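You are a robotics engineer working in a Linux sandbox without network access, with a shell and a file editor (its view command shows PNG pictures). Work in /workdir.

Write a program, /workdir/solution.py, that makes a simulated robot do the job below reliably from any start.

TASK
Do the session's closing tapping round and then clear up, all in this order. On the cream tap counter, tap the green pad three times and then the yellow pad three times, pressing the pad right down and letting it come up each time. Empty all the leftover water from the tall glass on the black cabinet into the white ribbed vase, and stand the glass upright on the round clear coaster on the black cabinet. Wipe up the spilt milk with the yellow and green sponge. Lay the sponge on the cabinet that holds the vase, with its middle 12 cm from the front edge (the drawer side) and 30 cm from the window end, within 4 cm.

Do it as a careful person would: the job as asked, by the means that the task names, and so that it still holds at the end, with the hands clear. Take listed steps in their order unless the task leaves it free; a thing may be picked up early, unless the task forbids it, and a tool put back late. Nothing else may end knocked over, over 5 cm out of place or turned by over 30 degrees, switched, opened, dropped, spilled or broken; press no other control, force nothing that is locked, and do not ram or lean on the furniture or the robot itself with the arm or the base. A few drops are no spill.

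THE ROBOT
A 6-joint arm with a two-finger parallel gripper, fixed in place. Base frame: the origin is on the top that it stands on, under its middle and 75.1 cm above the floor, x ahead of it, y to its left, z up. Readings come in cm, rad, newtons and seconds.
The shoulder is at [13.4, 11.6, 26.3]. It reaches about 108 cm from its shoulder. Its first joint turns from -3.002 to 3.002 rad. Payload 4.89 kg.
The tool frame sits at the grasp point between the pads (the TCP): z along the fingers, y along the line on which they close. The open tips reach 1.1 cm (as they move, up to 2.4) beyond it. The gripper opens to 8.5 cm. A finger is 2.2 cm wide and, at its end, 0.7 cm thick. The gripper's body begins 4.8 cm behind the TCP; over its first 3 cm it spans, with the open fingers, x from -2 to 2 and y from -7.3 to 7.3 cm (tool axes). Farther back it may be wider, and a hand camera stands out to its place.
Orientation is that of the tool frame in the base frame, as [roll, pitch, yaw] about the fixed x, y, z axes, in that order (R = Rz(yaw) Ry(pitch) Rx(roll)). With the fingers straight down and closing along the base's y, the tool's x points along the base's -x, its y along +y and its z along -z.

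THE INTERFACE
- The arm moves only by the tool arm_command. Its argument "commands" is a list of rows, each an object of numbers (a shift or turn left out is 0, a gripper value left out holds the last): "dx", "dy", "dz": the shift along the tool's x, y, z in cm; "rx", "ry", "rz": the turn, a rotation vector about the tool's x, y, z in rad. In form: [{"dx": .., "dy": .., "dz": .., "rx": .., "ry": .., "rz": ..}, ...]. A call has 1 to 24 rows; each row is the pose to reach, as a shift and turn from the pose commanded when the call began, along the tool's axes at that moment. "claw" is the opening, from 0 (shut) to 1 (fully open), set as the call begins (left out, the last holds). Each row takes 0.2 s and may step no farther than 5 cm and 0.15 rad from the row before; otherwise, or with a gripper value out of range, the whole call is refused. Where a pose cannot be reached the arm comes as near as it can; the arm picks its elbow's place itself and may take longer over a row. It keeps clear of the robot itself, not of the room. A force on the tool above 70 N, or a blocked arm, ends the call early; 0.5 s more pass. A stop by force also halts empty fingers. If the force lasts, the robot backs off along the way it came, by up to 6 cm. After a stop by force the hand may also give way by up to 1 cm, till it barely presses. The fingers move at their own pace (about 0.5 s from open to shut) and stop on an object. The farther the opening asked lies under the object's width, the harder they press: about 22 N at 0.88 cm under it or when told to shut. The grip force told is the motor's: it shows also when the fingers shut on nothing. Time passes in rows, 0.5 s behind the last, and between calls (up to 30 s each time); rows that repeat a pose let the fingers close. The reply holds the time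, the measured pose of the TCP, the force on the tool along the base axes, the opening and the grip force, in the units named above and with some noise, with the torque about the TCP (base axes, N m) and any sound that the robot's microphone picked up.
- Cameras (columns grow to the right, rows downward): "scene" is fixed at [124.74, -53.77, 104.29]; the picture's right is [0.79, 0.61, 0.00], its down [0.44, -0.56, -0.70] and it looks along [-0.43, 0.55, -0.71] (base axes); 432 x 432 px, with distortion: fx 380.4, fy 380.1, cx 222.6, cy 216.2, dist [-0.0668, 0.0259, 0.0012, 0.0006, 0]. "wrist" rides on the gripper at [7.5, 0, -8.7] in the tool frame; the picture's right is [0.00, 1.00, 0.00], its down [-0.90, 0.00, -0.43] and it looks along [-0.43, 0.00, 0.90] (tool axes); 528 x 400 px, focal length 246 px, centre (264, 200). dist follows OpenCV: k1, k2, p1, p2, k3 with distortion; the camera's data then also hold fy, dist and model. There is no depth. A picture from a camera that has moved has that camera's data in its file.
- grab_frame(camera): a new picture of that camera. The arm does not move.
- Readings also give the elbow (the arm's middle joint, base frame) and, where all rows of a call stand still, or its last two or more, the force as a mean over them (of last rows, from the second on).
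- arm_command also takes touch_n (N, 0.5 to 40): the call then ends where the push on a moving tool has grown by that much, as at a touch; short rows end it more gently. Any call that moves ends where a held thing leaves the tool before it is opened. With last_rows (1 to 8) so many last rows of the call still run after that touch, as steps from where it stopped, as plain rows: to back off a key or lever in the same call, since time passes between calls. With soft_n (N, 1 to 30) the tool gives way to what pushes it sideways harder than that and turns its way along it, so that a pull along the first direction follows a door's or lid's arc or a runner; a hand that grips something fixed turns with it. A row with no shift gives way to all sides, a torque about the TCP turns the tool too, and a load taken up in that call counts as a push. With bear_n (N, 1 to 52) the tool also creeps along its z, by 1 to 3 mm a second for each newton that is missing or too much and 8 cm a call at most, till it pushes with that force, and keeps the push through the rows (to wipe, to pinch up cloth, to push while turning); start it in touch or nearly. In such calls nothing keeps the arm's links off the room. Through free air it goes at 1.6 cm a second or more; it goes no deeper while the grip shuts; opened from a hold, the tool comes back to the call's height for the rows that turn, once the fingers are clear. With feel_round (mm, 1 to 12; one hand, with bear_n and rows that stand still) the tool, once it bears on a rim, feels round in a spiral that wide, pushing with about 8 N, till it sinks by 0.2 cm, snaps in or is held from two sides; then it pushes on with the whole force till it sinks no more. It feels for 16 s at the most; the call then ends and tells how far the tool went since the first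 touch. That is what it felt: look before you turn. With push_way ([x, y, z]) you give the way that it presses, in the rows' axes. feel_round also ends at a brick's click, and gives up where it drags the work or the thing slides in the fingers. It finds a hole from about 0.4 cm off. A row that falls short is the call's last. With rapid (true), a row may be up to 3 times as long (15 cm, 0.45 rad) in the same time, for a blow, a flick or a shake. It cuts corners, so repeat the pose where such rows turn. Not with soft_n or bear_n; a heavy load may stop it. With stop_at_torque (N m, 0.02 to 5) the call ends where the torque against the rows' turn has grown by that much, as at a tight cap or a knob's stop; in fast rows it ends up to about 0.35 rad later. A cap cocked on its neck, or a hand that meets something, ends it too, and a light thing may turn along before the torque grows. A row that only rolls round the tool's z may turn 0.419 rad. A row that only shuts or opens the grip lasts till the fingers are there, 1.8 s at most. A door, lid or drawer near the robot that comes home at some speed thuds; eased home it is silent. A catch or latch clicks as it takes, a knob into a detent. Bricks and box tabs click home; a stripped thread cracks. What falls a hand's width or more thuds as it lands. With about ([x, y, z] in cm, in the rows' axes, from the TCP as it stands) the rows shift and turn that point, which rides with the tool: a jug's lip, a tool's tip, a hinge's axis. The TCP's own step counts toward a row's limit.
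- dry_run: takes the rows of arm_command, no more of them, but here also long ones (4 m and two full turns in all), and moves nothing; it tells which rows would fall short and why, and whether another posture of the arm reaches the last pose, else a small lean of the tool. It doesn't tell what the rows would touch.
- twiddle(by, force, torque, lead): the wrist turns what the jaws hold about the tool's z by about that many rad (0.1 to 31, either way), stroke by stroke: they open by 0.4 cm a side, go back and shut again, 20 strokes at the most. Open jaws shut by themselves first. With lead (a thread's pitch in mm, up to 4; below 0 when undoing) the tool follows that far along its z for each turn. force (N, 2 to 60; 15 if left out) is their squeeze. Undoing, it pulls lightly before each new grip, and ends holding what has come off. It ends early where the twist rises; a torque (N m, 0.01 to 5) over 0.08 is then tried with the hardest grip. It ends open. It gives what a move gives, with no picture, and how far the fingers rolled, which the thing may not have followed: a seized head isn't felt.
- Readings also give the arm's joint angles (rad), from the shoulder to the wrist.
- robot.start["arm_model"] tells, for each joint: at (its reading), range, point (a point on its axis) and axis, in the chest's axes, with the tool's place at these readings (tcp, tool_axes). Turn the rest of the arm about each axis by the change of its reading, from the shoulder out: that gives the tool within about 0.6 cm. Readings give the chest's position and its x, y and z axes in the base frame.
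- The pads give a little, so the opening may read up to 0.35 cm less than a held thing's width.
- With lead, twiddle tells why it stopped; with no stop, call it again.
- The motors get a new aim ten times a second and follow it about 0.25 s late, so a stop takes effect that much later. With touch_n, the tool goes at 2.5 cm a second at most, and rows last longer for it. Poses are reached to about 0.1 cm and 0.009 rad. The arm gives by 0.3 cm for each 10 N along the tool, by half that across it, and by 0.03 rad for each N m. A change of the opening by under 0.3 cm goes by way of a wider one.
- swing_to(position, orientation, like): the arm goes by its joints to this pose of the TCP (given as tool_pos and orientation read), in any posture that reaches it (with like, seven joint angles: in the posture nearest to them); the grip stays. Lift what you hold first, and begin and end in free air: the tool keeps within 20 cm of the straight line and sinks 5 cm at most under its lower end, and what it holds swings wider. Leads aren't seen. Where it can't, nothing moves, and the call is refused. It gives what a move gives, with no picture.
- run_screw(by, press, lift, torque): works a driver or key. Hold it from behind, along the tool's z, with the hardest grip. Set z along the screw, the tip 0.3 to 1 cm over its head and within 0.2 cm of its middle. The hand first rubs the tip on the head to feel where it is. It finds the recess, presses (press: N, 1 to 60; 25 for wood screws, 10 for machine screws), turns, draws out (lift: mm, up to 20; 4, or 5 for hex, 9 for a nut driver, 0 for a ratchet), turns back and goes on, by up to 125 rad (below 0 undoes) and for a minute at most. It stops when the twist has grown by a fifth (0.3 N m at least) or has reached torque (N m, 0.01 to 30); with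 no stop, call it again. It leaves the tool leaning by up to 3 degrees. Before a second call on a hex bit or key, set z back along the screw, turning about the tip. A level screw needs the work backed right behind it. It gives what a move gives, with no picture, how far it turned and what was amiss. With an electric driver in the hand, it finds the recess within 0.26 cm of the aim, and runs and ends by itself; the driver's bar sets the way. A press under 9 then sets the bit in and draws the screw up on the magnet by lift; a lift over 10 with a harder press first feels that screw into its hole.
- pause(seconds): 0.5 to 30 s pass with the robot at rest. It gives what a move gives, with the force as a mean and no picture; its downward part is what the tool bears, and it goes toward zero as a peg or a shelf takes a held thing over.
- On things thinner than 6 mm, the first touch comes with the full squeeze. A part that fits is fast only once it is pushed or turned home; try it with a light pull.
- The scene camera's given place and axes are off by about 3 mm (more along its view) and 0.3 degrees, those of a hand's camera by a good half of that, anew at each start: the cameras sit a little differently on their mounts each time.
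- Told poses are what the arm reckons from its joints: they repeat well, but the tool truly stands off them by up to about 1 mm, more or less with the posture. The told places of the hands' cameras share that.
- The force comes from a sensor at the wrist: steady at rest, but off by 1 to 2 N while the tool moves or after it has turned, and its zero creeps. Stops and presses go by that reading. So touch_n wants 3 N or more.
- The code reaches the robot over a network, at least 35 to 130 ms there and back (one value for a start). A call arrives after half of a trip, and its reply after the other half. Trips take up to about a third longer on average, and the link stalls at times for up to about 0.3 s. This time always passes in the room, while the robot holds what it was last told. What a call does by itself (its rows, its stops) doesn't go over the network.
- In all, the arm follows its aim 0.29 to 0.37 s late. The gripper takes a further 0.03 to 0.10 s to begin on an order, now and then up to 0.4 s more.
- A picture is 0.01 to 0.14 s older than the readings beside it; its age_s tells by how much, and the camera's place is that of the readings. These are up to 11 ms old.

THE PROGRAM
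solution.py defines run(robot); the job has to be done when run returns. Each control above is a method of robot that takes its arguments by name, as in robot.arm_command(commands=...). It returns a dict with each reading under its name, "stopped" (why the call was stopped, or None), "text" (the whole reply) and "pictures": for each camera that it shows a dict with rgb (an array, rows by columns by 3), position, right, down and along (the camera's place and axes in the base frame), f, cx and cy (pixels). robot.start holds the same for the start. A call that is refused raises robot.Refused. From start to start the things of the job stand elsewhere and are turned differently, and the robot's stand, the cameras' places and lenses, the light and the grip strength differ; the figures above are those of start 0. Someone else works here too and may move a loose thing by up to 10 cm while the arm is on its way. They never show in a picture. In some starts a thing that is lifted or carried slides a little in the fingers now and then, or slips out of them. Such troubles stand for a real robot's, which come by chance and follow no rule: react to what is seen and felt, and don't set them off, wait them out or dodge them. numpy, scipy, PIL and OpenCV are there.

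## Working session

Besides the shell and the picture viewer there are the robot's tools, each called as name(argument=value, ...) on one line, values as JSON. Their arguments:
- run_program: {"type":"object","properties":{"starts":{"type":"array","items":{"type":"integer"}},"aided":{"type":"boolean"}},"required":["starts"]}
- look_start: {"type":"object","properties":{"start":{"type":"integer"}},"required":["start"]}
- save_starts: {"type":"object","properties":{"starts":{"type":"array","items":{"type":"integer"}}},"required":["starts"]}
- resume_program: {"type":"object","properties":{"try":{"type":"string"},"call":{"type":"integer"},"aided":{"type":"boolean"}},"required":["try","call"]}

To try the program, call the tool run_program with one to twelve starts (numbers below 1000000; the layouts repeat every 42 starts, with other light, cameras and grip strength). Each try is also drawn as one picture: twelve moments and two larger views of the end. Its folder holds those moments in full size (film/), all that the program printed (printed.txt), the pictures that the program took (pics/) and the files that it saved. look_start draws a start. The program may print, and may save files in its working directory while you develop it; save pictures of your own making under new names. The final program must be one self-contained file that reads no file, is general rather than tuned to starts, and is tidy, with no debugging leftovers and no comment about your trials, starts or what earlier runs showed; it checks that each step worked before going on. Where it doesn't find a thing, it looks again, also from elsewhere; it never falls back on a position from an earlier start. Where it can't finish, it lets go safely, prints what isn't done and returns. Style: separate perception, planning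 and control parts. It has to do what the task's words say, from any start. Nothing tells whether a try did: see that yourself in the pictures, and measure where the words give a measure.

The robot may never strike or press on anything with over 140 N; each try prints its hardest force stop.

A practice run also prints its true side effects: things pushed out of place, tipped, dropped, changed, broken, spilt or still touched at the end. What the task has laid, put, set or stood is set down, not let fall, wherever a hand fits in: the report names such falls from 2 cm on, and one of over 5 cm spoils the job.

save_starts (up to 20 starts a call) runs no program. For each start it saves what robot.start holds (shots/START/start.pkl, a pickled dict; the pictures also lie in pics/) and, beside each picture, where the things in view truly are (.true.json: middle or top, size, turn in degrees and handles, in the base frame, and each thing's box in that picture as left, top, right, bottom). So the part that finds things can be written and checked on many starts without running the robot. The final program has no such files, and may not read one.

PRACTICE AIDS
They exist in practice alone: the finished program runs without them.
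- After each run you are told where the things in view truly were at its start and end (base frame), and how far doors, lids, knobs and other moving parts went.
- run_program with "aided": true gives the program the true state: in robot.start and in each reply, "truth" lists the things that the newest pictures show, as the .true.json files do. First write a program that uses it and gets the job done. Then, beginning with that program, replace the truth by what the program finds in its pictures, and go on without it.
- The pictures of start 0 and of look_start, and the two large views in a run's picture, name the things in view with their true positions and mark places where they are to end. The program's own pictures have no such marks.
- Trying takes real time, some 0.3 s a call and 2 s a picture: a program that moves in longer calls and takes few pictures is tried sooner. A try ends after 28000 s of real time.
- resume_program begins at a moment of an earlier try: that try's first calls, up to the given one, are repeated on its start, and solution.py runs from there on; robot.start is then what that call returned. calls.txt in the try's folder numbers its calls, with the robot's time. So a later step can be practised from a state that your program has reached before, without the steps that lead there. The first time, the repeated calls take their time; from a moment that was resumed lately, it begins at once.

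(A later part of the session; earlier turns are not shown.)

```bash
        margin = self.sponge_margin(frames @ shift(corners), grip).min(0)
        best = (np.minimum(margin, 2.5) - cost).argmax()
        self.require(margin[best], "wipe")
        low, high = low[best], high[best]
        lanes = np.linspace(low[1], high[1], int((high[1] - low[1]) / 2.5) + 2)
        return frames[best] @ shift([[[x, y, 0] for x in (low[0], high[0], low[0])] for y in lanes])

'''+s[b:]
s=s.replace('raise Unfinished("there is no clear way for the arm")','raise Setback("there is no clear way for the arm")')
open('src/p2_plan.py','w').write(s)

s=open('src/p3_control.py').read()
s=s.replace('''class Stopped(Exception):
    """A move ended before its last row."""


''','').replace("raise Stopped(self.stopped)","raise Setback(self.stopped)")
s=s.replace('''        self.gap = reply["finger_gap"]
        self.stopped = reply["stopped"]
''','''        self.gap, self.squeeze = reply["finger_gap"], reply["grip_force"]
        self.stopped = reply["stopped"]
        self.clicks += "click" in str(reply.get("heard"))
''').replace('''        self.robot = robot
        self.read''','''        self.robot, self.clicks = robot, 0
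        self.read''')
a=s.index('    def rub(');b=s.index('    def claw(')
s=s[:a]+'''    def bearing_down(self, force):
        return {"bear_n": force, "push_way": (self.pose[:3, :3].T @ -Z).tolist()}

    def press(self, force):
        """Creep down till the tool pushes with this force, and stay there a moment."""
        if not self.send(self.pose[None].repeat(12, 0), **self.bearing_down(force)):
            raise Setback(self.stopped)

    def rub(self, poses, force):
        """Go along the poses, at whatever height keeps this push downward."""
        level = shift((self.pose[2, 3] - poses[:, 2, 3])[:, None] * Z) @ poses
        self.follow(level, self.RUB, **self.bearing_down(force))

'''+s[b:]
s=s.replace("FAST, CARRY, CAREFUL = (4.6, 0.11), (2.6, 0.07), (1.2, 0.04)      # top cm and rad per row","# Paces, as the most cm and rad in a row.\n    FAST, CARRY, RUB, CAREFUL = (4.6, 0.11), (2.6, 0.07), (1.5, 0.04), (1.2, 0.05)")
s=s.replace('''        return Picture(self.robot.grab_frame(camera=camera)["pictures"][camera])''','''        return self.robot.grab_frame(camera=camera)["pictures"][camera]''')
open('src/p3_control.py','w').write(s)
E
cat > src/p4_job.py <<'E'


# ======================================================================================
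# The job
# ======================================================================================

@dataclass
class Held:
    """What the hand holds. `grip` is the tool's pose in its frame, `home` where it was taken from,
    and `bias` its true pose in the frame in which the hand's camera shows it."""
    name: str
    grip: np.ndarray
    home: np.ndarray
    bias: np.ndarray = None


class Job:
    """The steps. Each checks its result and can be begun anew after a setback."""

    ATTEMPTS = 5
    # Spots in the cabinet's frame with the distance, elevation and azimuth from which to look at them.
    SURVEY = (([-72, 32, 0], 48, 1.25, 1.3), ([-50, 32, 0], 48, 1.2, 1.4), ([-26, 16, 0], 50, 1.25, 1.0))
    SECOND_SURVEY = (([-35, 30, 0], 42, 0.9, 1.2), ([-58, 36, 0], 38, 0.9, 1.0), ([-76, 30, 0], 38, 1.0, 0.9),
                     ([-55, 12, 0], 45, 1.4, 1.6))

    def __init__(self, robot):
        self.robot, self.arm, self.layout = robot, Arm(robot), Layout()
        self.sight, self.planner = Sight(self.layout), Planner(Kinematics(robot.start), self.layout)
        self.held, self.view = None, None
        self.taps, self.poured = {"green": 0, "yellow": 0}, False

    def run(self):
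        steps = [("look over the cabinet", self.survey),
                 ("tap the green pad three times", lambda: self.tap("green")),
                 ("tap the yellow pad three times", lambda: self.tap("yellow")),
                 ("empty the glass into the vase", self.empty_glass),
                 ("stand the glass on the coaster", self.stand_glass),
                 ("wipe up the milk", self.wipe),
                 ("lay the sponge in its place", self.lay_sponge)]
        for index, (_, step) in enumerate(steps):
            try:
                self.attempt(step)
            except (Setback, Unfinished, self.robot.Refused) as reason:
                self.let_go()
                print(f"Stopped: {reason}. Not done: {'; '.join(words for words, _ in steps[index:])}.")
                return
        print("The job is done.")

    def attempt(self, step):
        for _ in range(self.ATTEMPTS - 1):
            try:
                return step()
            except Setback:
                self.recover()
        step()

    # ---- looking ----

    def prepared(self, camera, data):
        """A picture without the robot, and without a sponge that it holds."""
        picture = Picture(data)
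        hidden = [] if camera == "wrist" else self.planner.robot_bodies(self.arm.pose)
        if self.held and (camera == "scene" or self.held.name == "sponge"):
            hidden.append(body(self.held.name, self.held_pose(), 1.0))
        return (picture.without_fingers(self.arm.gap) if camera == "wrist" else picture).without(hidden)

    def picture(self, camera):
        return self.prepared(camera, self.arm.picture(camera))

    def look(self):
        """Take a picture from the hand, and measure in it how a held glass lies in the fingers."""
        data = self.arm.picture("wrist")
        self.view = self.prepared("wrist", data)
        if self.held and self.held.name == "glass":
            held = self.held
            seen = self.sight.slipped_glass(Picture(data), self.held_pose() @ inverse(held.bias), held.grip[2, 3])
            if seen is not None:
                held.grip = inverse(seen @ held.bias) @ self.arm.pose
        return self.view

    def tour(self, stations):
        """Pictures by both cameras from each of the stations that the arm can reach."""
        pictures = []
        for spot, distance, elevation, azimuth in stations:
            if self.view_from(placed(self.layout.cabinet, spot), distance, elevation, azimuth):
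                pictures += [self.look(), self.picture("scene")]
        return pictures

    def view_from(self, target, distance, elevation, azimuth, off_axis=0.25):
        """Go where the hand's camera shows the target; tells whether there is such a place."""
        azimuth = azimuth + yaw_of(self.layout.cabinet)
        if self.held and self.held.name == "glass":
            pose = self.planner.upright_viewpoint(target, distance, azimuth, self.held.grip)
        else:
            pose = self.planner.viewpoint(target, distance, elevation, azimuth, self.load(), off_axis)
            pose = None if pose is None else pose @ inverse(self.grip())
        if pose is not None:
            self.go(pose)
        return pose is not None

    def missing(self):
        names = [name for name in ("vase", "counter", "sponge", "glass", "milk", "coaster")
                 if name not in self.layout.things and not (self.held and self.held.name == name)]
        return [name for name in names if name != "milk" or self.layout.milk is None]

    def take_in(self, pictures, names):
        for name in names:
            if name == "milk":
                self.sight.find_milk(pictures)
            else:
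                self.sight.find(name, pictures)

    def survey(self):
        """Find the cabinet from where the arm stands, then everything on it from above."""
        if self.layout.cabinet is None:
            pictures = [self.picture("scene"), self.look()]
            self.take_in(pictures, ("vase", "counter", "sponge"))
            self.sight.find_cabinet(pictures[0])
            if self.layout.cabinet is not None:
                self.sight.measure_cabinet(pictures)
            if self.layout.cabinet is None:
                self.arm.move(shift(3 * Z) @ self.arm.pose @ turn(2, 0.5))
                raise Setback("the cabinet was not found")
        pictures = self.tour(self.SURVEY)
        self.sight.measure_cabinet(pictures)
        if self.layout.cabinet is None:
            raise Setback("the cabinet's edges were not found")
        self.take_in(pictures, ("vase", "counter", "sponge", "glass", "milk", "coaster"))
        if self.missing():
            self.take_in(self.tour(self.SECOND_SURVEY) + pictures, self.missing())
        self.layout.surveyed = "glass" in self.layout.things and "vase" in self.layout.things

    def need(self, *names):
        """Search afresh, from several sides, for those of these things whose place is unknown."""
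        pictures = []
        for stations in (self.SURVEY, self.SECOND_SURVEY):
            if set(names) & set(self.missing()):
                pictures += self.tour(stations)
                self.take_in(pictures, self.missing())
        for name in set(names) & set(self.missing()):
            raise Unfinished(f"the {name} was not found")
        self.layout.surveyed = not {"glass", "vase"} & set(self.missing())

    def seek(self, name):
        """Look for a thing round its last place from other sides, and failing that everywhere."""
        for distance, elevation, azimuth in ((36, 1.0, 1.4), (34, 0.9, 0.8)):
            if (self.view_from(self.planner.place_of(name), distance, elevation, azimuth)
                    and self.sight.track(name, self.look())):
                return
        del self.layout.things[name]
        self.layout.surveyed = name not in ("glass", "vase")
        self.need(name)

    # ---- moving ----

    def grip(self):
        return self.held.grip if self.held else np.eye(4)

    def held_pose(self):
        return self.arm.pose @ inverse(self.grip())

    def load(self):
        return carried(self.held.name, self.held.grip) if self.held else None

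    def still_held(self):
        return self.arm.gap > 5.5 if self.held.name == "glass" else self.arm.squeeze > 3.0

    def check_hold(self):
        if self.held and not self.still_held():
            raise Setback(f"the {self.held.name} slipped out of the fingers")

    def go(self, goal):
        """Bring the held thing, or else the tool, to a pose by a clear way."""
        if apart(self.held_pose(), goal)[0] < 0.1 and apart(self.held_pose(), goal)[1] < 0.02:
            return
        if self.held and self.held.name == "glass":
            self.arm.travel(self.planner.upright_way(self.held_pose(), goal, self.grip(), self.load()), Arm.CARRY)
        else:
            self.arm.travel(self.planner.free_way(self.arm.pose, goal @ self.grip(), self.load()), Arm.FAST)
        self.check_hold()

    def follow(self, poses, pace=Arm.CAREFUL, **options):
        self.arm.follow(poses @ self.grip(), pace, **options)
        self.check_hold()

    def approach(self, name, plan, stops):
        """Go along the way that plan() gives to a thing, as far as the last of the stops, and look at each.
        Small errors are made good; after a larger change the way is planned anew. Returns the way."""
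        for _ in range(self.ATTEMPTS):
            self.need(name)
            self.sight.notice_moves(self.picture("scene"))
            way, grip = plan(), self.grip()
            self.go(way[0])
            for before, stop in itertools.pairwise([0] + stops):
                if stop:
                    self.follow(way[before:stop + 1])
                last = self.layout.things[name]
                seen = self.sight.track(name, self.look())
                changes = np.array([apart(last, self.layout.things[name]), apart(grip, self.grip())])
                if not seen or (changes > (1.5, 0.15)).any():
                    break
                way = self.layout.things[name] @ inverse(last) @ way
            else:
                return way
            if stop:
                self.follow(way[stop::-1])
            if not seen:
                self.seek(name)
        raise Unfinished(f"the {name} could not be approached")

    def lower(self, depth, force=3.0):
        """Lower what is held till it rests on something."""
        if not self.arm.feel(-depth * Z, force, 0.12):
            raise Setback(f"the {self.held.name} did not come to rest")
        self.check_hold()

    def release(self):
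        """Open the hand; the thing is then taken to stand where it was held."""
        pose = self.held_pose()
        height = COASTER_FLOOR if self.held.name == "glass" and self.over_coaster(origin(pose), 4.0) else 0.0
        self.layout.things[self.held.name] = stance(flat(origin(pose)) + height * Z, yaw_of(pose))
        self.held = None
        self.arm.claw(1.0)

    def over_coaster(self, point, within):
        return "coaster" in self.layout.things and norm(flat(point - self.planner.place_of("coaster"))) < within

    def draw_back(self):
        """Take the empty hand straight back and then up, as far as there is room."""
        for offset in (-6 * self.arm.pose[:3, 2], 6 * Z):
            if self.planner.margin(shift(offset) @ self.arm.pose, None, tuple(self.layout.things), True) > 0:
                self.arm.move_by(offset, Arm.CAREFUL)

    def recover(self):
        """After a setback: note a thing that was lost, and get clear to begin anew."""
        if self.layout.cabinet is None:
            return
        if self.held and self.still_held():
            if self.planner.margin(shift(2 * Z) @ self.arm.pose, self.load(), low=True) > 0:
                self.arm.move_by(2 * Z, Arm.CAREFUL)
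            return
        lost = self.held.name if self.held else None
        if lost:
            self.release()
        self.draw_back()
        if lost:
            self.seek(lost)

    def let_go(self):
        """Put down what is held, without letting it fall, and take the hand away."""
        try:
            self.recover()
            if self.held and self.held.name == "glass":
                way = self.planner.glass_way(origin(self.held.home), self.grip())
                self.go(way[0])
                self.set_glass_down(way)
            elif self.held:
                self.set_sponge_down()
        except (Setback, Unfinished, self.robot.Refused) as reason:
            print(f"The hand could not be cleared: {reason}.")

    # ---- the tapping round ----

    def tap(self, colour):
        self.need("counter")
        self.arm.claw(0.0)
        while self.taps[colour] < TAPS:
            above, near = self.approach("counter", lambda: self.planner.tap_way(colour), [0])
            before, clicks = self.sight.needle(self.view), self.arm.clicks
            self.follow(np.array([above, near]), Arm.CARRY)
            try:
                self.arm.press(11.0)
            finally:
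                self.arm.move(above)
                after = self.sight.needle(self.look())
                advanced = None not in (before, after) and wrap(before - after) > DIAL_STEP / 2
                counted = advanced or self.arm.clicks > clicks
                self.taps[colour] += counted
            if not counted:
                raise Setback(f"a tap on the {colour} pad was not counted")

    # ---- the glass ----

    def take_glass(self):
        if self.held:
            return
        self.need("glass", "vase", "coaster")
        self.arm.claw(1.0)
        way = self.approach("glass", lambda: self.planner.glass_grip(not self.poured), [0, 1])
        self.follow(way[1:])
        self.arm.claw(0.0)
        standing = stance(self.planner.place_of("glass"), bearing(self.arm.pose[:3, 2]))
        seen = self.sight.gripped_glass(Picture(self.arm.picture("wrist")), standing)
        if seen is None or abs(self.arm.gap - 2 * GLASS_RADIUS) > 0.6:
            self.arm.claw(1.0)
            raise Setback("the fingers did not close on the glass")
        glass = standing @ shift(placed(inverse(standing), origin(seen)) * X + placed(inverse(standing), origin(self.arm.pose)) * Y)
        self.held = Held("glass", inverse(glass) @ self.arm.pose, self.layout.things.pop("glass"), inverse(seen) @ glass)
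        self.follow(shift([1.2 * Z]) @ glass)
        self.look()
        if self.held_pose()[2, 3] < glass[2, 3] + 0.2:
            self.release()
            raise Setback("the glass did not come up with the hand")

    def empty_glass(self):
        self.take_glass()
        way = self.approach("vase", self.plan_pour, [0, 50])
        self.follow(way[50:51])
        full = self.arm.weight()
        for pause in (3.0, 5.0):
            try:
                if not self.arm.send(way[55::5] @ self.grip()):
                    raise Setback(self.arm.stopped)
                self.arm.rest(pause)
                self.look()
                upended = self.held_pose()[2, 2] < np.cos(np.radians(102))
            finally:
                reached = np.argmax(way[:, :3, 2] @ self.held_pose()[:3, 2])
                self.follow(way[max(reached, 50):49:-1], (2.0, 0.08))
            if upended and full - self.arm.weight() > 1.5:
                break
        self.follow(way[50::-1], (2.0, 0.08))
        if not upended:
            raise Setback("the glass was not tipped far enough")
        self.poured = True

    def plan_pour(self):
        return self.planner.pour_way(self.grip())

    def set_glass_down(self, way):
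        """From the start of the way: bring the glass over its place, lower it, let go and draw back."""
        self.follow(way)
        self.lower(way[-1][2, 3] + 1.0)
        standing, grip = stance(origin(self.held_pose()), yaw_of(way[-1])), self.grip()
        self.release()
        self.follow(standing @ shift(REACH_IN[-2::-1]) @ grip)

    def stand_glass(self):
        self.take_glass()
        way = self.approach("coaster", lambda: self.planner.glass_way(self.planner.place_of("coaster"), self.grip()), [0, 1])
        self.set_glass_down(way[1:])
        if not self.sight.track("glass", self.look()):
            self.seek("glass")
        self.sight.track("coaster", self.view)
        if not self.over_coaster(self.planner.place_of("glass"), 1.5):
            raise Setback("the glass does not stand in the middle of the coaster")

    # ---- the sponge ----

    def take_sponge(self):
        if self.held:
            return

        def plan():
            nonlocal grip
            way, grip = self.planner.sponge_grip()
            return way

        grip = None
        self.arm.claw(1.0)
        above, pick = self.approach("sponge", plan, [0])
        self.arm.move(above)
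        if self.arm.feel(origin(pick) - origin(above), 5.0, 0.5) and apart(self.arm.pose, pick)[0] > 1.0:
            raise Setback("the fingers met something above the sponge")
        self.arm.claw(0.42)
        self.held = Held("sponge", grip, self.layout.things.pop("sponge"))
        self.arm.move(above)
        self.check_hold()

    def touch_down(self, pose):
        self.go(shift(4.5 * Z) @ pose)
        self.follow(shift([1.8 * Z]) @ pose, Arm.CARRY)
        self.lower(3.5)

    def wipe(self):
        self.need("milk")
        self.take_sponge()
        self.sight.notice_moves(self.picture("scene"))
        lanes = self.planner.strokes(self.grip())
        self.touch_down(lanes[0, 0])
        for lane in lanes:
            self.arm.rub(lane @ self.grip(), 5.0)
            self.check_hold()
        self.arm.move_by(5 * Z)
        for distance, elevation, azimuth in ((30, 1.3, 1.4), (36, 1.1, 1.8), (36, 1.1, 1.0)):
            if self.view_from(self.layout.milk.mean(0), distance, elevation, azimuth, 0.45):
                left = self.sight.milk_left(self.look())
                if left is not None and left > 1.5:
                    raise Setback("some milk is left")
                if left is not None:
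                    return
        raise Setback("the wiped place could not be seen")

    def set_sponge_down(self):
        pose, margin = self.planner.sponge_rest(self.grip())
        self.planner.require(margin, "lay the sponge down")
        self.touch_down(pose)
        self.release()
        self.arm.move_by(7 * Z)

    def lay_sponge(self):
        self.take_sponge()
        self.sight.notice_moves(self.picture("scene"))
        self.set_sponge_down()
        self.seek("sponge")
        if norm(self.planner.place_of("sponge") - placed(self.layout.cabinet, SPONGE_GOAL)) > 2.6:
            raise Setback("the sponge lies beside its place")


def run(robot):
    Job(robot).run()
E
cat >> src/p2_plan.py <<'E'

    def upright_viewpoint(self, target, distance, azimuth, grip):
        """Pose of the held glass, upright, from which the camera shows the target through its mouth."""
        extra, rise, aside = grid([0, 5, 10], [0.4, 0.55, 0.7], np.linspace(-1.6, 1.6, 17))
        back = (0.7 * distance + extra)[:, None]
        poses = stance(target, azimuth + aside) @ shift(back * (rise[:, None] * Z - X))
        margin = self.margin(poses @ grip, carried("glass", grip))
        best = (np.minimum(margin, 3.0) - 0.06 * extra - rise - 0.6 * np.abs(aside)).argmax()
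        return poses[best] if margin[best] > 1.0 else None
E
cat > exp/wrap.py <<'E'


# ---------------- development wrapper (logs only; the job never reads the truth) ----------------
import pickle,sys,time
LOG=[]
def run(robot):
    T={};S={'rel':None,'clock':0,'J':None}
    NM={'vase':'ribbed vase','glass':'tall glass','coaster':'glass coaster','sponge':'sponge','counter':'yellow tapping pad'}
    def step():
        f=sys._getframe(2);o=[]
        while f:
            n=f.f_code.co_name
            if n in('survey','tap','take_glass','empty_glass','stand_glass','take_sponge','wipe','lay_sponge','seek','need','recover','let_go','approach'): o.append(n)
            f=f.f_back
        return '/'.join(o[::-1])
    def upd(rep,A):
        J=S['J'];held=NM[J.held.name] if J and J.held else None;S['clock']=rep.get('clock',S['clock'])
        if not held: S['rel']=None
        for t in rep.get('truth',[]):
            n=t['name']
            if n in T and n in NM.values():
                if n==held:
                    rel=placed(inverse(A.pose),t['centre'])
                    if S['rel'] is not None and norm(rel-S['rel'])>(0.55 if n!='sponge' else 1.1): print('  SLID',n,step(),S['clock'],S['rel'].round(1),'->',rel.round(1),'tcp',origin(A.pose).round(0),'gap',A.gap,t.get('tilt',''))
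                    S['rel']=rel
                elif norm(np.array(t['centre'])-T[n]['centre'])>0.9: print('  MOVED',n,step(),S['clock'],T[n]['centre'],'->',t['centre'],'tcp',origin(A.pose).round(0))
            T[n]=t
    rd,pc,rec,trk,ml,ap=Arm.read,Arm.picture,Job.recover,Sight.track,Sight.milk_left,Sight.notice_moves
    def read(A,rep):
        rd(A,rep);upd(rep,A)
        if rep['stopped'] and 'as much as was asked' not in rep['stopped']: print('  STOP',step(),rep['clock'],rep['stopped'][:150])
        if rep.get('heard') and rep['heard']!='click': print('  HEARD',rep['heard'],step(),rep['clock'])
        if any('out of reach' in k for k in rep): print('  REACH',step(),rep['clock'])
    def picture(A,cam):
        rep=robot.grab_frame(camera=cam);upd(rep,A);J=S['J']
        LOG.append(dict(tag=step(),name=cam,cam=rep['pictures'][cam],truth=dict(T),pose=A.pose.copy(),gap=A.gap,layout=copy.deepcopy(J.layout.__dict__),held=copy.deepcopy(J.held.__dict__) if J.held else None,clock=S['clock']))
        return rep['pictures'][cam]
    def recover(J):
        print('  SETBACK',step(),S['clock'],repr(sys.exc_info()[1])[:150],'log',len(LOG));rec(J)
    def off(name,pose):
        if NM[name] not in T: return 0
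        return float(norm(flat(placed(pose,[0,-4,0] if name=='counter' else [0,0,0])-T[NM[name]]['centre'])))
    def track(s,name,p):
        last=s.layout.things[name];ok=trk(s,name,p);e=off(name,s.layout.things[name]);d=apart(last,s.layout.things[name])[0]
        if not ok or e>0.8 or d>1.5: print('  TRACK',name,step(),'seen',ok,'err %.1f jump %.1f'%(e,d),'log',len(LOG)-1)
        return ok
    def notice(s,p):
        old=dict(s.layout.things);ap(s,p)
        for n in old:
            if old[n] is not s.layout.things[n]: print('  NOTICED',n,step(),'err %.1f'%off(n,s.layout.things[n]),'log',len(LOG)-1)
    def milk_left(s,p):
        r=ml(s,p)
        if r is None or r>0.3: print('  milk left',r,'log',len(LOG)-1)
        return r
    Arm.read,Arm.picture,Job.recover,Sight.track,Sight.milk_left,Sight.notice_moves=read,picture,recover,track,milk_left,notice
    J=S['J']=Job(robot);sv=J.survey
    def survey():
        sv();c=T.get('right cabinet top')
        if c:
            e=inverse(stance(c['top'],np.radians(c['yaw']))@shift([46,-26,0]))@J.layout.cabinet
            print('survey: cab',origin(e)[:2].round(1),'%.1f'%np.degrees(yaw_of(e)),*['%s %.1f'%(n,off(n,p)) for n,p in J.layout.things.items()],'milk',None if J.layout.milk is None else (placed(inverse(J.layout.cabinet),J.layout.milk.mean(0))[:2].round(0).tolist(),round(len(J.layout.milk)*.16)),'pics',len(LOG))
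    J.survey=survey
    try: J.run()
    finally:
        pickle.dump(LOG,open('log.pkl','wb'))
        if 'tall glass' in T and 'right cabinet top' in T:
            c=T['right cabinet top'];print('end: glass-coaster',(np.array(T['tall glass']['centre'])-T['glass coaster']['centre'])[:2].round(1),'tilt',T['tall glass']['tilt'],'sponge',placed(inverse(stance(c['top'],np.radians(c['yaw']))@shift([46,-26,0])),T['sponge']['centre']).round(1),'cpu %.0f'%time.process_time())
E
cat > build.sh <<'E'
#!/bin/bash
cd /workdir; cat src/p0_head.py src/p1_see.py src/p2_plan.py src/p3_control.py src/p4_job.py > final.py
if [ "$1" = dev ]; then cat final.py exp/wrap.py > solution.py; else cp final.py solution.py; fi
python3 -m py_compile solution.py && wc -l final.py
E
chmod +x build.sh; ./build.sh dev; python3 -m pyflakes final.py 2>&1 | head
sed -i "s/^exec(.*/exec(''.join(open(f'\/workdir\/src\/{f}').read() for f in ('p0_head.py','p1_see.py','p2_plan.py','p3_control.py','p4_job.py')))/" dev.py
python3 - <<'E'
s=open('/workdir/dev.py').read();s=s[:s.index('def body(')];open('/workdir/dev.py','w').write(s)
E
cat > exp/t_cab.py <<'E'
from dev import *
import sys
B=[]
for i in range(int(sys.argv[1]),int(sys.argv[2])):
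    t=time.time();P=start_pics(i);T=true_cab(i);L=Layout();S=Sight(L);TP=true_poses(truth.load(i))
    for n in ('vase','counter','sponge'): S.find(n,P)
    e=[norm(origin(L.things[n])-origin(TP[n])) if n in L.things else 99 for n in ('vase','counter','sponge')]
    S.find_cabinet(P[0])
    if L.cabinet is None: print(i,'none');continue
    a=err(L.cabinet,T);S.measure_cabinet(P);B.append(np.r_[err(L.cabinet,T) if L.cabinet is not None else [99]*3,e,time.time()-t])
    if np.abs(B[-1][:6]).max()>2: print(i,a,B[-1].round(1))
print(np.percentile(B,[0,5,50,95,100],axis=0).T.round(1).tolist())
E
./py exp/t_cab.py 0 60
```

```text
1473 final.py
python3.13: No module named pyflakes
52 [-3.2  5.   3.6] [-0.7  0.8  0.1  1.   0.5 99.   2.7]
[[-1.8, -1.3, -0.5, 0.6, 0.9], [-1.0, -0.7, 0.2, 1.0, 1.6], [-1.1, -0.6, -0.1, 0.6, 1.1], [0.1, 0.2, 0.6, 1.3, 1.5], [0.1, 0.1, 0.4, 0.7, 0.8], [0.1, 0.2, 0.5, 1.0, 99.0], [2.4, 2.4, 2.5, 2.8, 2.8]]
```

```bash
cd /workdir && ls && cat build.sh && wc -l src/*.py exp/wrap.py && cat src/p0_head.py
```

```text
__pycache__
build.sh
dev.py
exp
final.py
geo.py
logs.py
mont.py
pics
py
runs
shots
showlog.py
solution.py
src
start0
summ.py
tmp
truth.py
#!/bin/bash
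cd /workdir; cat src/p0_head.py src/p1_see.py src/p2_plan.py src/p3_control.py src/p4_job.py > final.py
if [ "$1" = dev ]; then cat final.py exp/wrap.py > solution.py; else cp final.py solution.py; fi
python3 -m py_compile solution.py && wc -l final.py
  180 src/p0_head.py
  369 src/p1_see.py
  422 src/p2_plan.py
   91 src/p3_control.py
  411 src/p4_job.py
   67 exp/wrap.py
 1540 total
"""Closing round at the black cabinet: tap the counter, empty the glass into the vase,
stand it on the coaster, wipe up the milk and lay the sponge in its place.

Lengths are in cm, angles in rad, forces in N. Poses are 4 x 4 matrices in the base frame;
the geometry helpers work on whole stacks of them at once.

Parts: shapes, geometry, perception, planning, control, the job.
"""
import copy
import itertools
from dataclasses import dataclass, field

import cv2
import numpy as np
from scipy import ndimage
from scipy.sparse.csgraph import dijkstra
from scipy.spatial import KDTree
from scipy.spatial.transform import Rotation

# ======================================================================================
# Shapes of the things and of the furniture
# ======================================================================================

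COUNTER_HALF, COUNTER_TOP, PAD_TOP = np.array([11.0, 7.5]), 3.6, 4.9
PAD_PLACES = {"green": (-7.0, -4.0), "yellow": (0.0, -4.0), "red": (7.0, -4.0)}
DIAL_PLACE, DIAL_STEP = (-4.6, 2.8, 0.0), np.radians(12.15)

GLASS_RADIUS, GLASS_BORE, GLASS_HEIGHT = 3.42, 3.2, 15.8
COASTER_RADIUS, COASTER_HEIGHT, COASTER_FLOOR = 4.55, 0.85, 0.5
VASE_HEIGHT, VASE_MOUTH = 27.2, 4.8
SPONGE_HALF, SPONGE_HEIGHT = np.array([4.5, 3.0]), 3.2

# Boxes as half sides and height, round things as a convex (radius, height) outline.
BOXES = {"counter": (COUNTER_HALF, PAD_TOP), "sponge": (SPONGE_HALF, SPONGE_HEIGHT)}
OUTLINES = {name: np.array(outline, float) for name, outline in {
    "vase": [[0, 0], [4.8, 0], [7.6, 4], [9.7, 8.5], [11.0, 13], [11.3, 17], [10.5, 21], [8.5, 24.5],
             [5.8, 27.3], [0, 27.3]],
    "glass": [[0, 0], [GLASS_RADIUS, 0], [GLASS_RADIUS, GLASS_HEIGHT], [0, GLASS_HEIGHT]],
    "coaster": [[0, 0], [COASTER_RADIUS, 0], [COASTER_RADIUS, COASTER_HEIGHT], [0, COASTER_HEIGHT]]}.items()}

# The cabinet's frame has its origin at the front corner on the window end:
# x runs along the front edge towards the window, y towards the wall.
CABINET_LENGTH, CABINET_DEPTH, CABINET_ROUNDING = 92.0, 53.4, 5.0
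CABINET_MIDDLE = np.array([-CABINET_LENGTH / 2, CABINET_DEPTH / 2, 0.0])
PICTURE_CASE = (np.array([-101.0, 47.3, 18.2]), np.array([-13.0, 70.0, 300.0]))

TAPS = 3
SPONGE_GOAL = np.array([-30.0, 12.0, 0.0])


@dataclass
class Layout:
    """Where everything was last seen. What is in the hand or not yet found is missing from `things`."""
    cabinet: np.ndarray = None
    things: dict = field(default_factory=dict)
    milk: np.ndarray = None
    surveyed: bool = False


class Setback(Exception):
    """A step went wrong in a way that another attempt may mend."""


class Unfinished(Exception):
    """A step of the job cannot be done."""


# ======================================================================================
# Geometry
# ======================================================================================

X, Y, Z = np.eye(3)


def dot(a, b):
    return (a * b).sum(-1)


def norm(v):
    return np.linalg.norm(v, axis=-1)


def unit(v):
    return v / norm(v)[..., None]


def heading(angle):
    angle = np.asarray(angle, float)
    return np.stack([np.cos(angle), np.sin(angle), np.zeros_like(angle)], -1)


def bearing(v):
    return np.arctan2(v[..., 1], v[..., 0])


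def wrap(angle, period=2 * np.pi):
    return (angle + period / 2) % period - period / 2


def flat(point):
    return point * [1.0, 1.0, 0.0]


def shift(v):
    v = np.asarray(v, float)
    pose = np.tile(np.eye(4), v.shape[:-1] + (1, 1))
    pose[..., :3, 3] = v
    return pose


def turn(axis, angle):
    """Turn about the x (0), y (1) or z (2) axis."""
    angle = np.asarray(angle, float)
    pose = np.tile(np.eye(4), angle.shape + (1, 1))
    i, j = (axis + 1) % 3, (axis + 2) % 3
    pose[..., i, i] = pose[..., j, j] = np.cos(angle)
    pose[..., j, i] = np.sin(angle)
    pose[..., i, j] = -np.sin(angle)
    return pose


def stance(point, yaw):
    """Pose of something upright."""
    return shift(point) @ turn(2, yaw)


def pointing(azimuth, pitch, roll=0.0):
    """Tool axes with the fingers `pitch` below the level; roll 0 has the camera underneath."""
    return turn(2, azimuth) @ turn(1, np.pi / 2 + np.asarray(pitch)) @ turn(2, roll)


def origin(pose):
    return pose[..., :3, 3]


def yaw_of(pose):
    return bearing(pose[..., :3, 0])


def inverse(pose):
    return np.linalg.inv(pose)


def placed(pose, points):
    """Points given in the pose's frame, in the frame outside it."""
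    points = np.asarray(points, float)
    if points.ndim == 1:
        return pose[..., :3, :3] @ points + origin(pose)
    return points @ np.swapaxes(pose[..., :3, :3], -1, -2) + origin(pose)[..., None, :]


def turn_between(a, b):
    """Rotation vector from pose a to pose b, in a's axes."""
    return Rotation.from_matrix(np.swapaxes(a[..., :3, :3], -1, -2) @ b[..., :3, :3]).as_rotvec()


def blend(a, b, share):
    """Poses on the straight way from a to b."""
    share = np.asarray(share, float)[..., None]
    pose = shift(origin(a) + share * (origin(b) - origin(a)))
    pose[..., :3, :3] = a[:3, :3] @ Rotation.from_rotvec(share * turn_between(a, b)).as_matrix()
    return pose


def ring(radius, height, count):
    return radius * heading(np.arange(count) * 2 * np.pi / count) + height * Z


def grid(*values):
    """Every combination of the values, as one flat array for each of them."""
    return [axis.ravel() for axis in np.meshgrid(*values, indexing="ij")]


def span(reach, step):
    return step * np.arange(-round(reach / step), round(reach / step) + 1)


def apart(a, b):
    """Distance and angle between two poses."""
    return norm(origin(a) - origin(b)), norm(turn_between(a, b))
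```

```bash
cd /workdir && cat src/p1_see.py
```

```text
# ======================================================================================
# Perception
# ======================================================================================

class Picture:
    """A camera's picture as maps to match against, and the part of it that the robot leaves free."""

    def __init__(self, data):
        self.eye = np.array(data["position"])
        self.axes = np.array([data["right"], data["down"], data["along"]], np.float32)
        self.focus = np.array([data["f"], data.get("fy", data["f"])], np.float32)
        self.centre = np.array([data["cx"], data["cy"]], np.float32)
        self.distortion = data.get("dist")
        red, green, blue = np.moveaxis(np.log(data["rgb"].astype(np.float32) + 10), -1, 0)
        light = (red + green + blue) / 3
        self.maps = {("light", 0): light, ("edge", 0): self.edge_map(light), ("green", 0): green - red,
                     ("red", 0): red - green, ("yellow", 0): (red + green) / 2 - blue}
        self.free = np.zeros(light.shape, np.uint8)
        self.free[2:-2, 2:-2] = 1

    @staticmethod
    def edge_map(light):
        """Doubled direction of the slope, of length near 1 on any line that stands out of the grain."""
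        smooth = cv2.GaussianBlur(light, (0, 0), 0.8)
        slope = cv2.Sobel(smooth, -1, 1, 0) + 1j * cv2.Sobel(smooth, -1, 0, 1)
        doubled = slope ** 2 / (np.abs(slope) ** 2 + (2.0 * np.median(np.abs(slope))) ** 2)
        return np.dstack([doubled.real, doubled.imag]).astype(np.float32)

    def project(self, points):
        """Pixels (column, row) of points in the base frame; what is out of the lens's field lies far off."""
        local = (points - self.eye).astype(np.float32) @ self.axes.T
        depth = np.maximum(local[..., 2], 1e-3)
        x, y = local[..., 0] / depth, local[..., 1] / depth
        if self.distortion is not None:
            k1, k2, p1, p2, k3 = map(float, self.distortion)
            square = np.minimum(x * x + y * y, 1.5)
            gain = 1 + square * (k1 + square * (k2 + square * k3))
            x, y = (x * gain + 2 * p1 * x * y + p2 * (square + 2 * x * x),
                    y * gain + 2 * p2 * x * y + p1 * (square + 2 * y * y))
        return np.clip(np.stack([x, y], -1) * self.focus + self.centre, -5000, 5000)

    def read(self, name, pixels, blur=0.0):
        """A map at these pixels (a two-dimensional array of them), blurred by about so many pixels."""
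        level = 0 if blur < 0.5 else 2 ** (round(2 * np.log2(blur)) / 2)
        if (name, level) not in self.maps:
            self.maps[name, level] = cv2.GaussianBlur(self.maps[name, 0], (0, 0), level)
        return cv2.remap(self.maps[name, level], pixels, None, cv2.INTER_LINEAR, borderMode=cv2.BORDER_REPLICATE)

    def shows(self, pixels):
        return cv2.remap(self.free, pixels, None, cv2.INTER_NEAREST)

    def without(self, bodies):
        """The picture with these bodies, each a cloud of points, blanked out."""
        picture = copy.copy(self)
        picture.free = self.free.copy()
        for body in bodies:
            ahead = body[(body - self.eye) @ self.axes[2] > 1.0]
            if len(ahead) > 2:
                cv2.fillConvexPoly(picture.free, cv2.convexHull(self.project(ahead).astype(np.int32)), 0)
        return picture

    def without_fingers(self, gap):
        """The hand camera's picture with the fingers and the palm blanked out."""
        rows, columns = np.indices(self.free.shape)
        aside, down = np.abs(columns - self.centre[0]) / self.focus[0], (rows - self.centre[1]) / self.focus[1]
        between, beside = (aside < 0.038 * gap) & (down < 0.64), (aside > 0.25 + 0.05 * gap) & (down < 0.33)
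        picture = copy.copy(self)
        picture.free = self.free & ((down < 0.12) | between | beside)
        return picture


@dataclass
class Probes:
    """Pairs of points on a thing. In the map "edge" a line should run from a to b;
    in any other map a should exceed b by `contrast`."""
    name: str
    a: np.ndarray
    b: np.ndarray
    weight: float = 1.0
    contrast: float = 1.0

    def match(self, picture, poses, blur):
        """For each pose, the agreement (up to `weight`) and how much of that weight was in view."""
        a, b = picture.project(placed(poses, self.a)), picture.project(placed(poses, self.b))
        shown = picture.shows(a) & picture.shows(b)
        if self.name == "edge":
            (x, y), slope = np.moveaxis(b - a, -1, 0), picture.read("edge", (a + b) / 2, blur)
            agreement = ((y * y - x * x) * slope[..., 0] - 2 * x * y * slope[..., 1]) / (x * x + y * y + 1e-6)
        else:
            step = picture.read(self.name, a, blur) - picture.read(self.name, b, blur)
            agreement = np.clip(step / self.contrast, -1, 1)
        return self.weight * np.array([(agreement * shown).mean(-1), shown.mean(-1)])


def lines(points, weight=1.0):
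    return Probes("edge", points[..., :-1, :], points[..., 1:, :], weight)


def circle(radius, height, count=32):
    return ring(radius, height, count)[np.arange(count + 1) % count]


def rectangle(half, height, count=6):
    corners = np.c_[np.array([[1, 1], [-1, 1], [-1, -1], [1, -1], [1, 1]]) * half, np.full(5, height)]
    sides = [np.linspace(a, b, count, endpoint=False) for a, b in itertools.pairwise(corners)]
    return np.vstack(sides + [corners[:1]])


# Each template gives the probes of a thing for a camera at `eye` in the thing's own frame.

def counter_template(eye):
    pads = [Probes(name, np.r_[place, 0] + ring(1.3, PAD_TOP, 6), np.r_[place, 0] + ring(2.9, 4.2, 6), 0.22, contrast)
            for (name, place), contrast in zip(PAD_PLACES.items(), (0.3, 0.6, 0.55))]
    return pads + [lines(rectangle(COUNTER_HALF - 0.3, COUNTER_TOP), 0.34)]


def needle_template(eye):
    needle = np.linspace([0.9, 0, 3.9], [2.3, 0, 3.9], 6)
    return [Probes("red", needle, needle + side * Y, 0.3, 0.6) for side in (-0.5, 0.5)] + [
        Probes("yellow", ring(0.3, 4.0, 8), ring(0.8, 4.0, 8), 0.4, 0.7)]


def sponge_template(eye):
    inside, outside = (rectangle(SPONGE_HALF + more, SPONGE_HEIGHT, 4)[1:] for more in (-0.6, 0.6))
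    return [Probes("green", inside, outside, 0.75, 0.35), lines(rectangle(SPONGE_HALF, SPONGE_HEIGHT, 4), 0.25)]


def vase_template(eye):
    return [lines(circle(VASE_MOUTH, VASE_HEIGHT), 0.4),
            Probes("light", ring(VASE_MOUTH + 0.5, VASE_HEIGHT, 24), ring(VASE_MOUTH - 0.8, VASE_HEIGHT, 24), 0.6, 0.6)]


def glass_sides(eye, lowest, weight):
    graze = np.arccos(np.minimum(GLASS_RADIUS / norm(eye[..., :2]), 1))
    heights = np.linspace(lowest, GLASS_HEIGHT - 0.7, 11)[:, None] * Z
    return [lines(GLASS_RADIUS * heading(bearing(eye) + side * graze)[..., None, :] + heights, weight / 2)
            for side in (-1, 1)]


def glass_template(eye):
    return [lines(circle((GLASS_RADIUS + GLASS_BORE) / 2, GLASS_HEIGHT), 0.56)] + glass_sides(eye, 2.5, 0.44)


def held_glass_template(eye):
    """From so near, the rim shows as a band with two borders."""
    rim = [lines(circle(radius, GLASS_HEIGHT, 48), 0.4) for radius in (GLASS_BORE, GLASS_RADIUS)]
    return rim + glass_sides(eye, 7.0, 0.2)


def coaster_template(eye):
    return [lines(circle(COASTER_RADIUS, 0.6), 0.65),
            Probes("light", ring(COASTER_RADIUS - 0.6, 0.6, 24), ring(COASTER_RADIUS + 0.8, 0.6, 24), 0.35, 0.15)]


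def cabinet_corner_template(eye):
    """The dark top against the lighter wall behind it and the window beside it."""
    back = np.linspace([-4, CABINET_DEPTH, 0], [-CABINET_LENGTH, CABINET_DEPTH, 0], 12)
    end = np.linspace([0, 2, 0], [0, CABINET_DEPTH - 4, 0], 8)
    return [Probes("light", edge + 3 * outward, edge - depth * outward, 0.25, 0.8)
            for edge, outward in ((back, Y), (end, X)) for depth in (4, 12)]


def cabinet_template(eye):
    """The front and back edges, and the outline of the rounded window end."""
    lean = np.arctan2(-eye[..., :1], eye[..., 2:])
    brow = CABINET_ROUNDING * ((np.cos(lean) - 1) * X + (np.sin(lean) - 1) * Z)
    end = brow[..., None, :] + np.linspace(1, CABINET_DEPTH - 4, 17)[:, None] * Y
    along = np.linspace(-6, 6 - CABINET_LENGTH, 25)[:, None] * X
    return [lines(along, 0.4), lines(along + CABINET_DEPTH * Y, 0.2), lines(end, 0.2),
            Probes("light", end + 0.8 * X, end - 0.8 * X, 0.2, 0.5)]


def match(template, pictures, poses, grain):
    """How much speaks for each pose, the agreement of what is in view (up to 1), and how much that is.
    Details finer than `grain` cm are blurred away."""
    total = np.zeros((2, len(poses)))
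    for picture in pictures:
        offset = picture.eye - origin(poses)
        eye = (offset[:, None] @ poses[:, :3, :3])[:, 0]
        blur = max(0.7, 0.6 * grain * picture.focus[0] / np.median(norm(offset)))
        total += sum(probes.match(picture, poses, blur) for probes in template(eye))
    return total[0] / np.sqrt(total[1] + 0.2), total[0] / (total[1] + 0.05), total[1]


@dataclass
class Fit:
    pose: np.ndarray
    support: float
    agreement: float
    shown: float


def fit(template, pictures, pose_of, axes, grain, keep=4, rounds=3):
    """The pose that suits the pictures best. `axes` hold the values to try for each argument of
    `pose_of`; the best few places on that grid are then refined."""
    values = np.array(grid(*axes)).T
    support = np.concatenate([match(template, pictures, pose_of(*part.T), grain)[0]
                              for part in np.array_split(values, len(values) // 6000 + 1)])
    field = support.reshape([len(axis) for axis in axes])
    peaks = np.flatnonzero(field == ndimage.maximum_filter(field, 3))
    best = values[peaks[np.argsort(-support[peaks])[:keep]]]
    steps = np.array(grid(*[[-2, -1, 0, 1, 2] if len(axes) < 4 else [-1, 0, 1]] * len(axes))).T
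    steps = steps * [axis[1] - axis[0] for axis in axes]
    for scale in 0.5 ** np.arange(1, rounds + 1):
        values = best[:, None] + scale * steps
        found = np.array(match(template, pictures, pose_of(*values.reshape(-1, len(axes)).T), scale * grain))
        found = found.reshape(3, len(best), -1)
        index = np.arange(len(best)), found[0].argmax(1)
        best, scores = values[index], found[:, index[0], index[1]]
    winner = scores[0].argmax()
    return Fit(pose_of(*best[winner]), *scores[:, winner])


def sliding(frame, about=np.zeros(3)):
    """`pose_of` for something upright that is shifted from this frame and turned about a point of it."""
    return lambda x, y, yaw=0.0: frame @ stance(about + np.stack([x, y, 0 * x], -1), yaw) @ shift(-about)


def body(name, pose, more=0.6):
    """A cloud of points round a thing."""
    if name in BOXES:
        half, top = BOXES[name]
        return placed(pose, np.vstack([rectangle(half + more, height, 1) for height in (-1.0, top)]))
    return placed(pose, np.vstack([ring(radius + more, height, 16) for radius, height in OUTLINES[name]]))


@dataclass
class Kind:
    """How a thing is searched for: on what grid (cm), how far turned, and the support that proves it."""
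    template: object
    grain: float
    turns: float
    proof: float


KINDS = {"vase": Kind(vase_template, 1.0, 0.0, 0.55), "counter": Kind(counter_template, 2.0, np.pi, 0.52),
         "sponge": Kind(sponge_template, 1.5, np.pi / 2, 0.55), "glass": Kind(glass_template, 0.6, 0.0, 0.48),
         "coaster": Kind(coaster_template, 0.6, 0.0, 0.48)}


class Sight:
    """Finds the things in pictures and keeps the layout up to date."""

    MOVED_AT_MOST = 13.0
    CELL = 0.4

    def __init__(self, layout):
        self.layout = layout

    def uncluttered(self, pictures, sought=None):
        """The pictures with all known things blanked out that could hide or mimic the sought one."""
        bodies = [body(name, pose) for name, pose in self.layout.things.items() if name not in (sought, "coaster")]
        if sought == "coaster" and self.layout.milk is not None:
            bodies.append((self.layout.milk[:, None] + ring(0.8, 0.0, 6)).reshape(-1, 3))
        return [picture.without(bodies) for picture in pictures]

    def search(self, name, pictures, frame, reach):
        kind = KINDS[name]
        axes = [span(side, kind.grain) for side in reach] + ([span(kind.turns, 0.3)] if kind.turns else [])
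        return fit(kind.template, self.uncluttered(pictures, name), sliding(frame), axes, kind.grain, 8, 4)

    def find(self, name, pictures):
        """Look for a thing anywhere on the cabinet, or ahead of the robot while that is unknown."""
        if self.layout.cabinet is None:
            found = self.search(name, pictures, shift(70 * X), (60, 100))
        else:
            found = self.search(name, pictures, self.layout.cabinet @ shift(CABINET_MIDDLE), (43, 24))
        if found.support > KINDS[name].proof * max(1.0, found.shown) ** 0.25:
            self.layout.things[name] = found.pose

    def track(self, name, picture):
        """Measure a thing from near by. Tells whether it was seen; less proof will do where it was expected."""
        last = self.layout.things[name]
        found = self.search(name, [picture], last, [self.MOVED_AT_MOST] * 2)
        seen = found.support > KINDS[name].proof * (0.7 if apart(found.pose, last)[0] < 1.5 else 1.0)
        if seen:
            self.layout.things[name] = found.pose
        return seen

    def notice_moves(self, picture):
        """Update those things that a picture from afar plainly shows in a new place."""
        for name, last in list(self.layout.things.items()):
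            here = self.search(name, [picture], last, (1.5, 1.5))
            if here.shown > 0.6 and here.agreement < 0.6 * KINDS[name].proof:
                there = self.search(name, [picture], last, [self.MOVED_AT_MOST] * 2)
                if there.support > KINDS[name].proof:
                    self.layout.things[name] = there.pose

    # ---- the cabinet ----

    def find_cabinet(self, scene):
        """Place the cabinet roughly by its far corner."""
        found = fit(cabinet_corner_template, self.uncluttered([scene]),
                    lambda yaw, x, y: turn(2, yaw) @ shift(x[..., None] * X + y[..., None] * Y),
                    [span(1.5, 0.05), np.arange(80.0, 170.0, 3.0), np.arange(-50.0, 10.0, 3.0)], 3.0, 6, 2)
        if found.agreement > 0.7:
            self.layout.cabinet = found.pose

    def measure_cabinet(self, pictures):
        found = fit(cabinet_template, self.uncluttered(pictures), sliding(self.layout.cabinet, CABINET_MIDDLE),
                    [span(6, 1), span(5, 1), span(0.12, 0.015)], 1.0)
        self.layout.cabinet = found.pose if found.agreement > 0.35 else None

    # ---- the counter's dial ----

    def needle(self, picture):
        """The needle's direction on the counter, or None where it can't be read."""
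        dial = self.layout.things["counter"] @ shift(DIAL_PLACE)
        found = fit(needle_template, [picture], sliding(dial), [span(0.8, 0.2)] * 2 + [span(np.pi, 0.1)], 0.2)
        return yaw_of(inverse(dial) @ found.pose) if found.support > 0.5 else None

    # ---- the glass in the hand ----

    @staticmethod
    def gripped_glass(picture, expected):
        """The pose that the glass seems to have while it still stands between the fingers, or None."""
        found = fit(held_glass_template, [picture], lambda x, y, z: expected @ shift(np.stack([x, y, z], -1)),
                    [span(1.5, 0.25), span(0.75, 0.25), span(1.0, 0.25)], 0.25, 4, 4)
        return found.pose if found.support > 0.35 else None

    @staticmethod
    def slipped_glass(picture, expected, height):
        """The same after it may have slid or tipped between the pads, which hold it at this height."""
        def pose_of(x, z, tip):
            return expected @ shift(height * Z) @ turn(1, tip) @ shift(x[..., None] * X + (z - height)[..., None] * Z)

        found = fit(held_glass_template, [picture], pose_of,
                    [span(0.75, 0.25), span(3.5, 0.25), span(0.3, 0.04)], 0.25, 4, 4)
        return found.pose if found.support > 0.35 else None

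    # ---- the milk ----

    def whiteness(self, pictures):
        """Cells of the cabinet's top, and how much lighter than their surroundings most views show them."""
        x, y = np.meshgrid(np.arange(6 - CABINET_LENGTH, -6, self.CELL), np.arange(2, CABINET_DEPTH - 2, self.CELL))
        cells = placed(self.layout.cabinet, np.stack([x, y, 0 * x], -1))
        window, layers = int(15 / self.CELL), []
        for picture in self.uncluttered(pictures):
            pixels = picture.project(cells)
            light = np.ma.masked_where(picture.shows(pixels) == 0, picture.read("light", pixels, 1.0))
            if light.count():
                ground = ndimage.grey_opening(light.filled(light.max()), window)
                layers.append(light - np.maximum(ground, np.ma.median(light)))
        return cells, np.ma.median(np.ma.array(layers), 0) if layers else np.ma.masked_all(x.shape)

    @staticmethod
    def border(patch):
        return ndimage.binary_dilation(patch, iterations=5) & ~ndimage.binary_dilation(patch, iterations=2)

    def find_milk(self, pictures):
        """The spill is the light patch that stands out most sharply from its border."""
        cells, white = self.whiteness(pictures)
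        labels, count = ndimage.label(ndimage.binary_opening(white.filled(0) > 0.45, iterations=2))
        sharpest = 0.4
        for patch in (labels == label for label in range(1, count + 1)):
            step = np.median(white.filled(0)[patch]) - np.percentile(white.filled(0.6)[self.border(patch)], 70)
            if patch.sum() * self.CELL ** 2 > 8 and step > sharpest:
                sharpest, self.layout.milk = step, cells[patch]

    def milk_left(self, picture):
        """The area (cm2) of the spill that still looks milky, or None where it isn't in view."""
        cells, white = self.whiteness([picture])
        patch = KDTree(self.layout.milk).query(cells)[0] < self.CELL
        if white[patch].count() < 0.9 * patch.sum() or white[self.border(patch)].count() < 20:
            return None
        clean = np.percentile(white[self.border(patch)].compressed(), 80)
        return np.sum(white[patch].compressed() > clean + 0.15) * self.CELL ** 2
```

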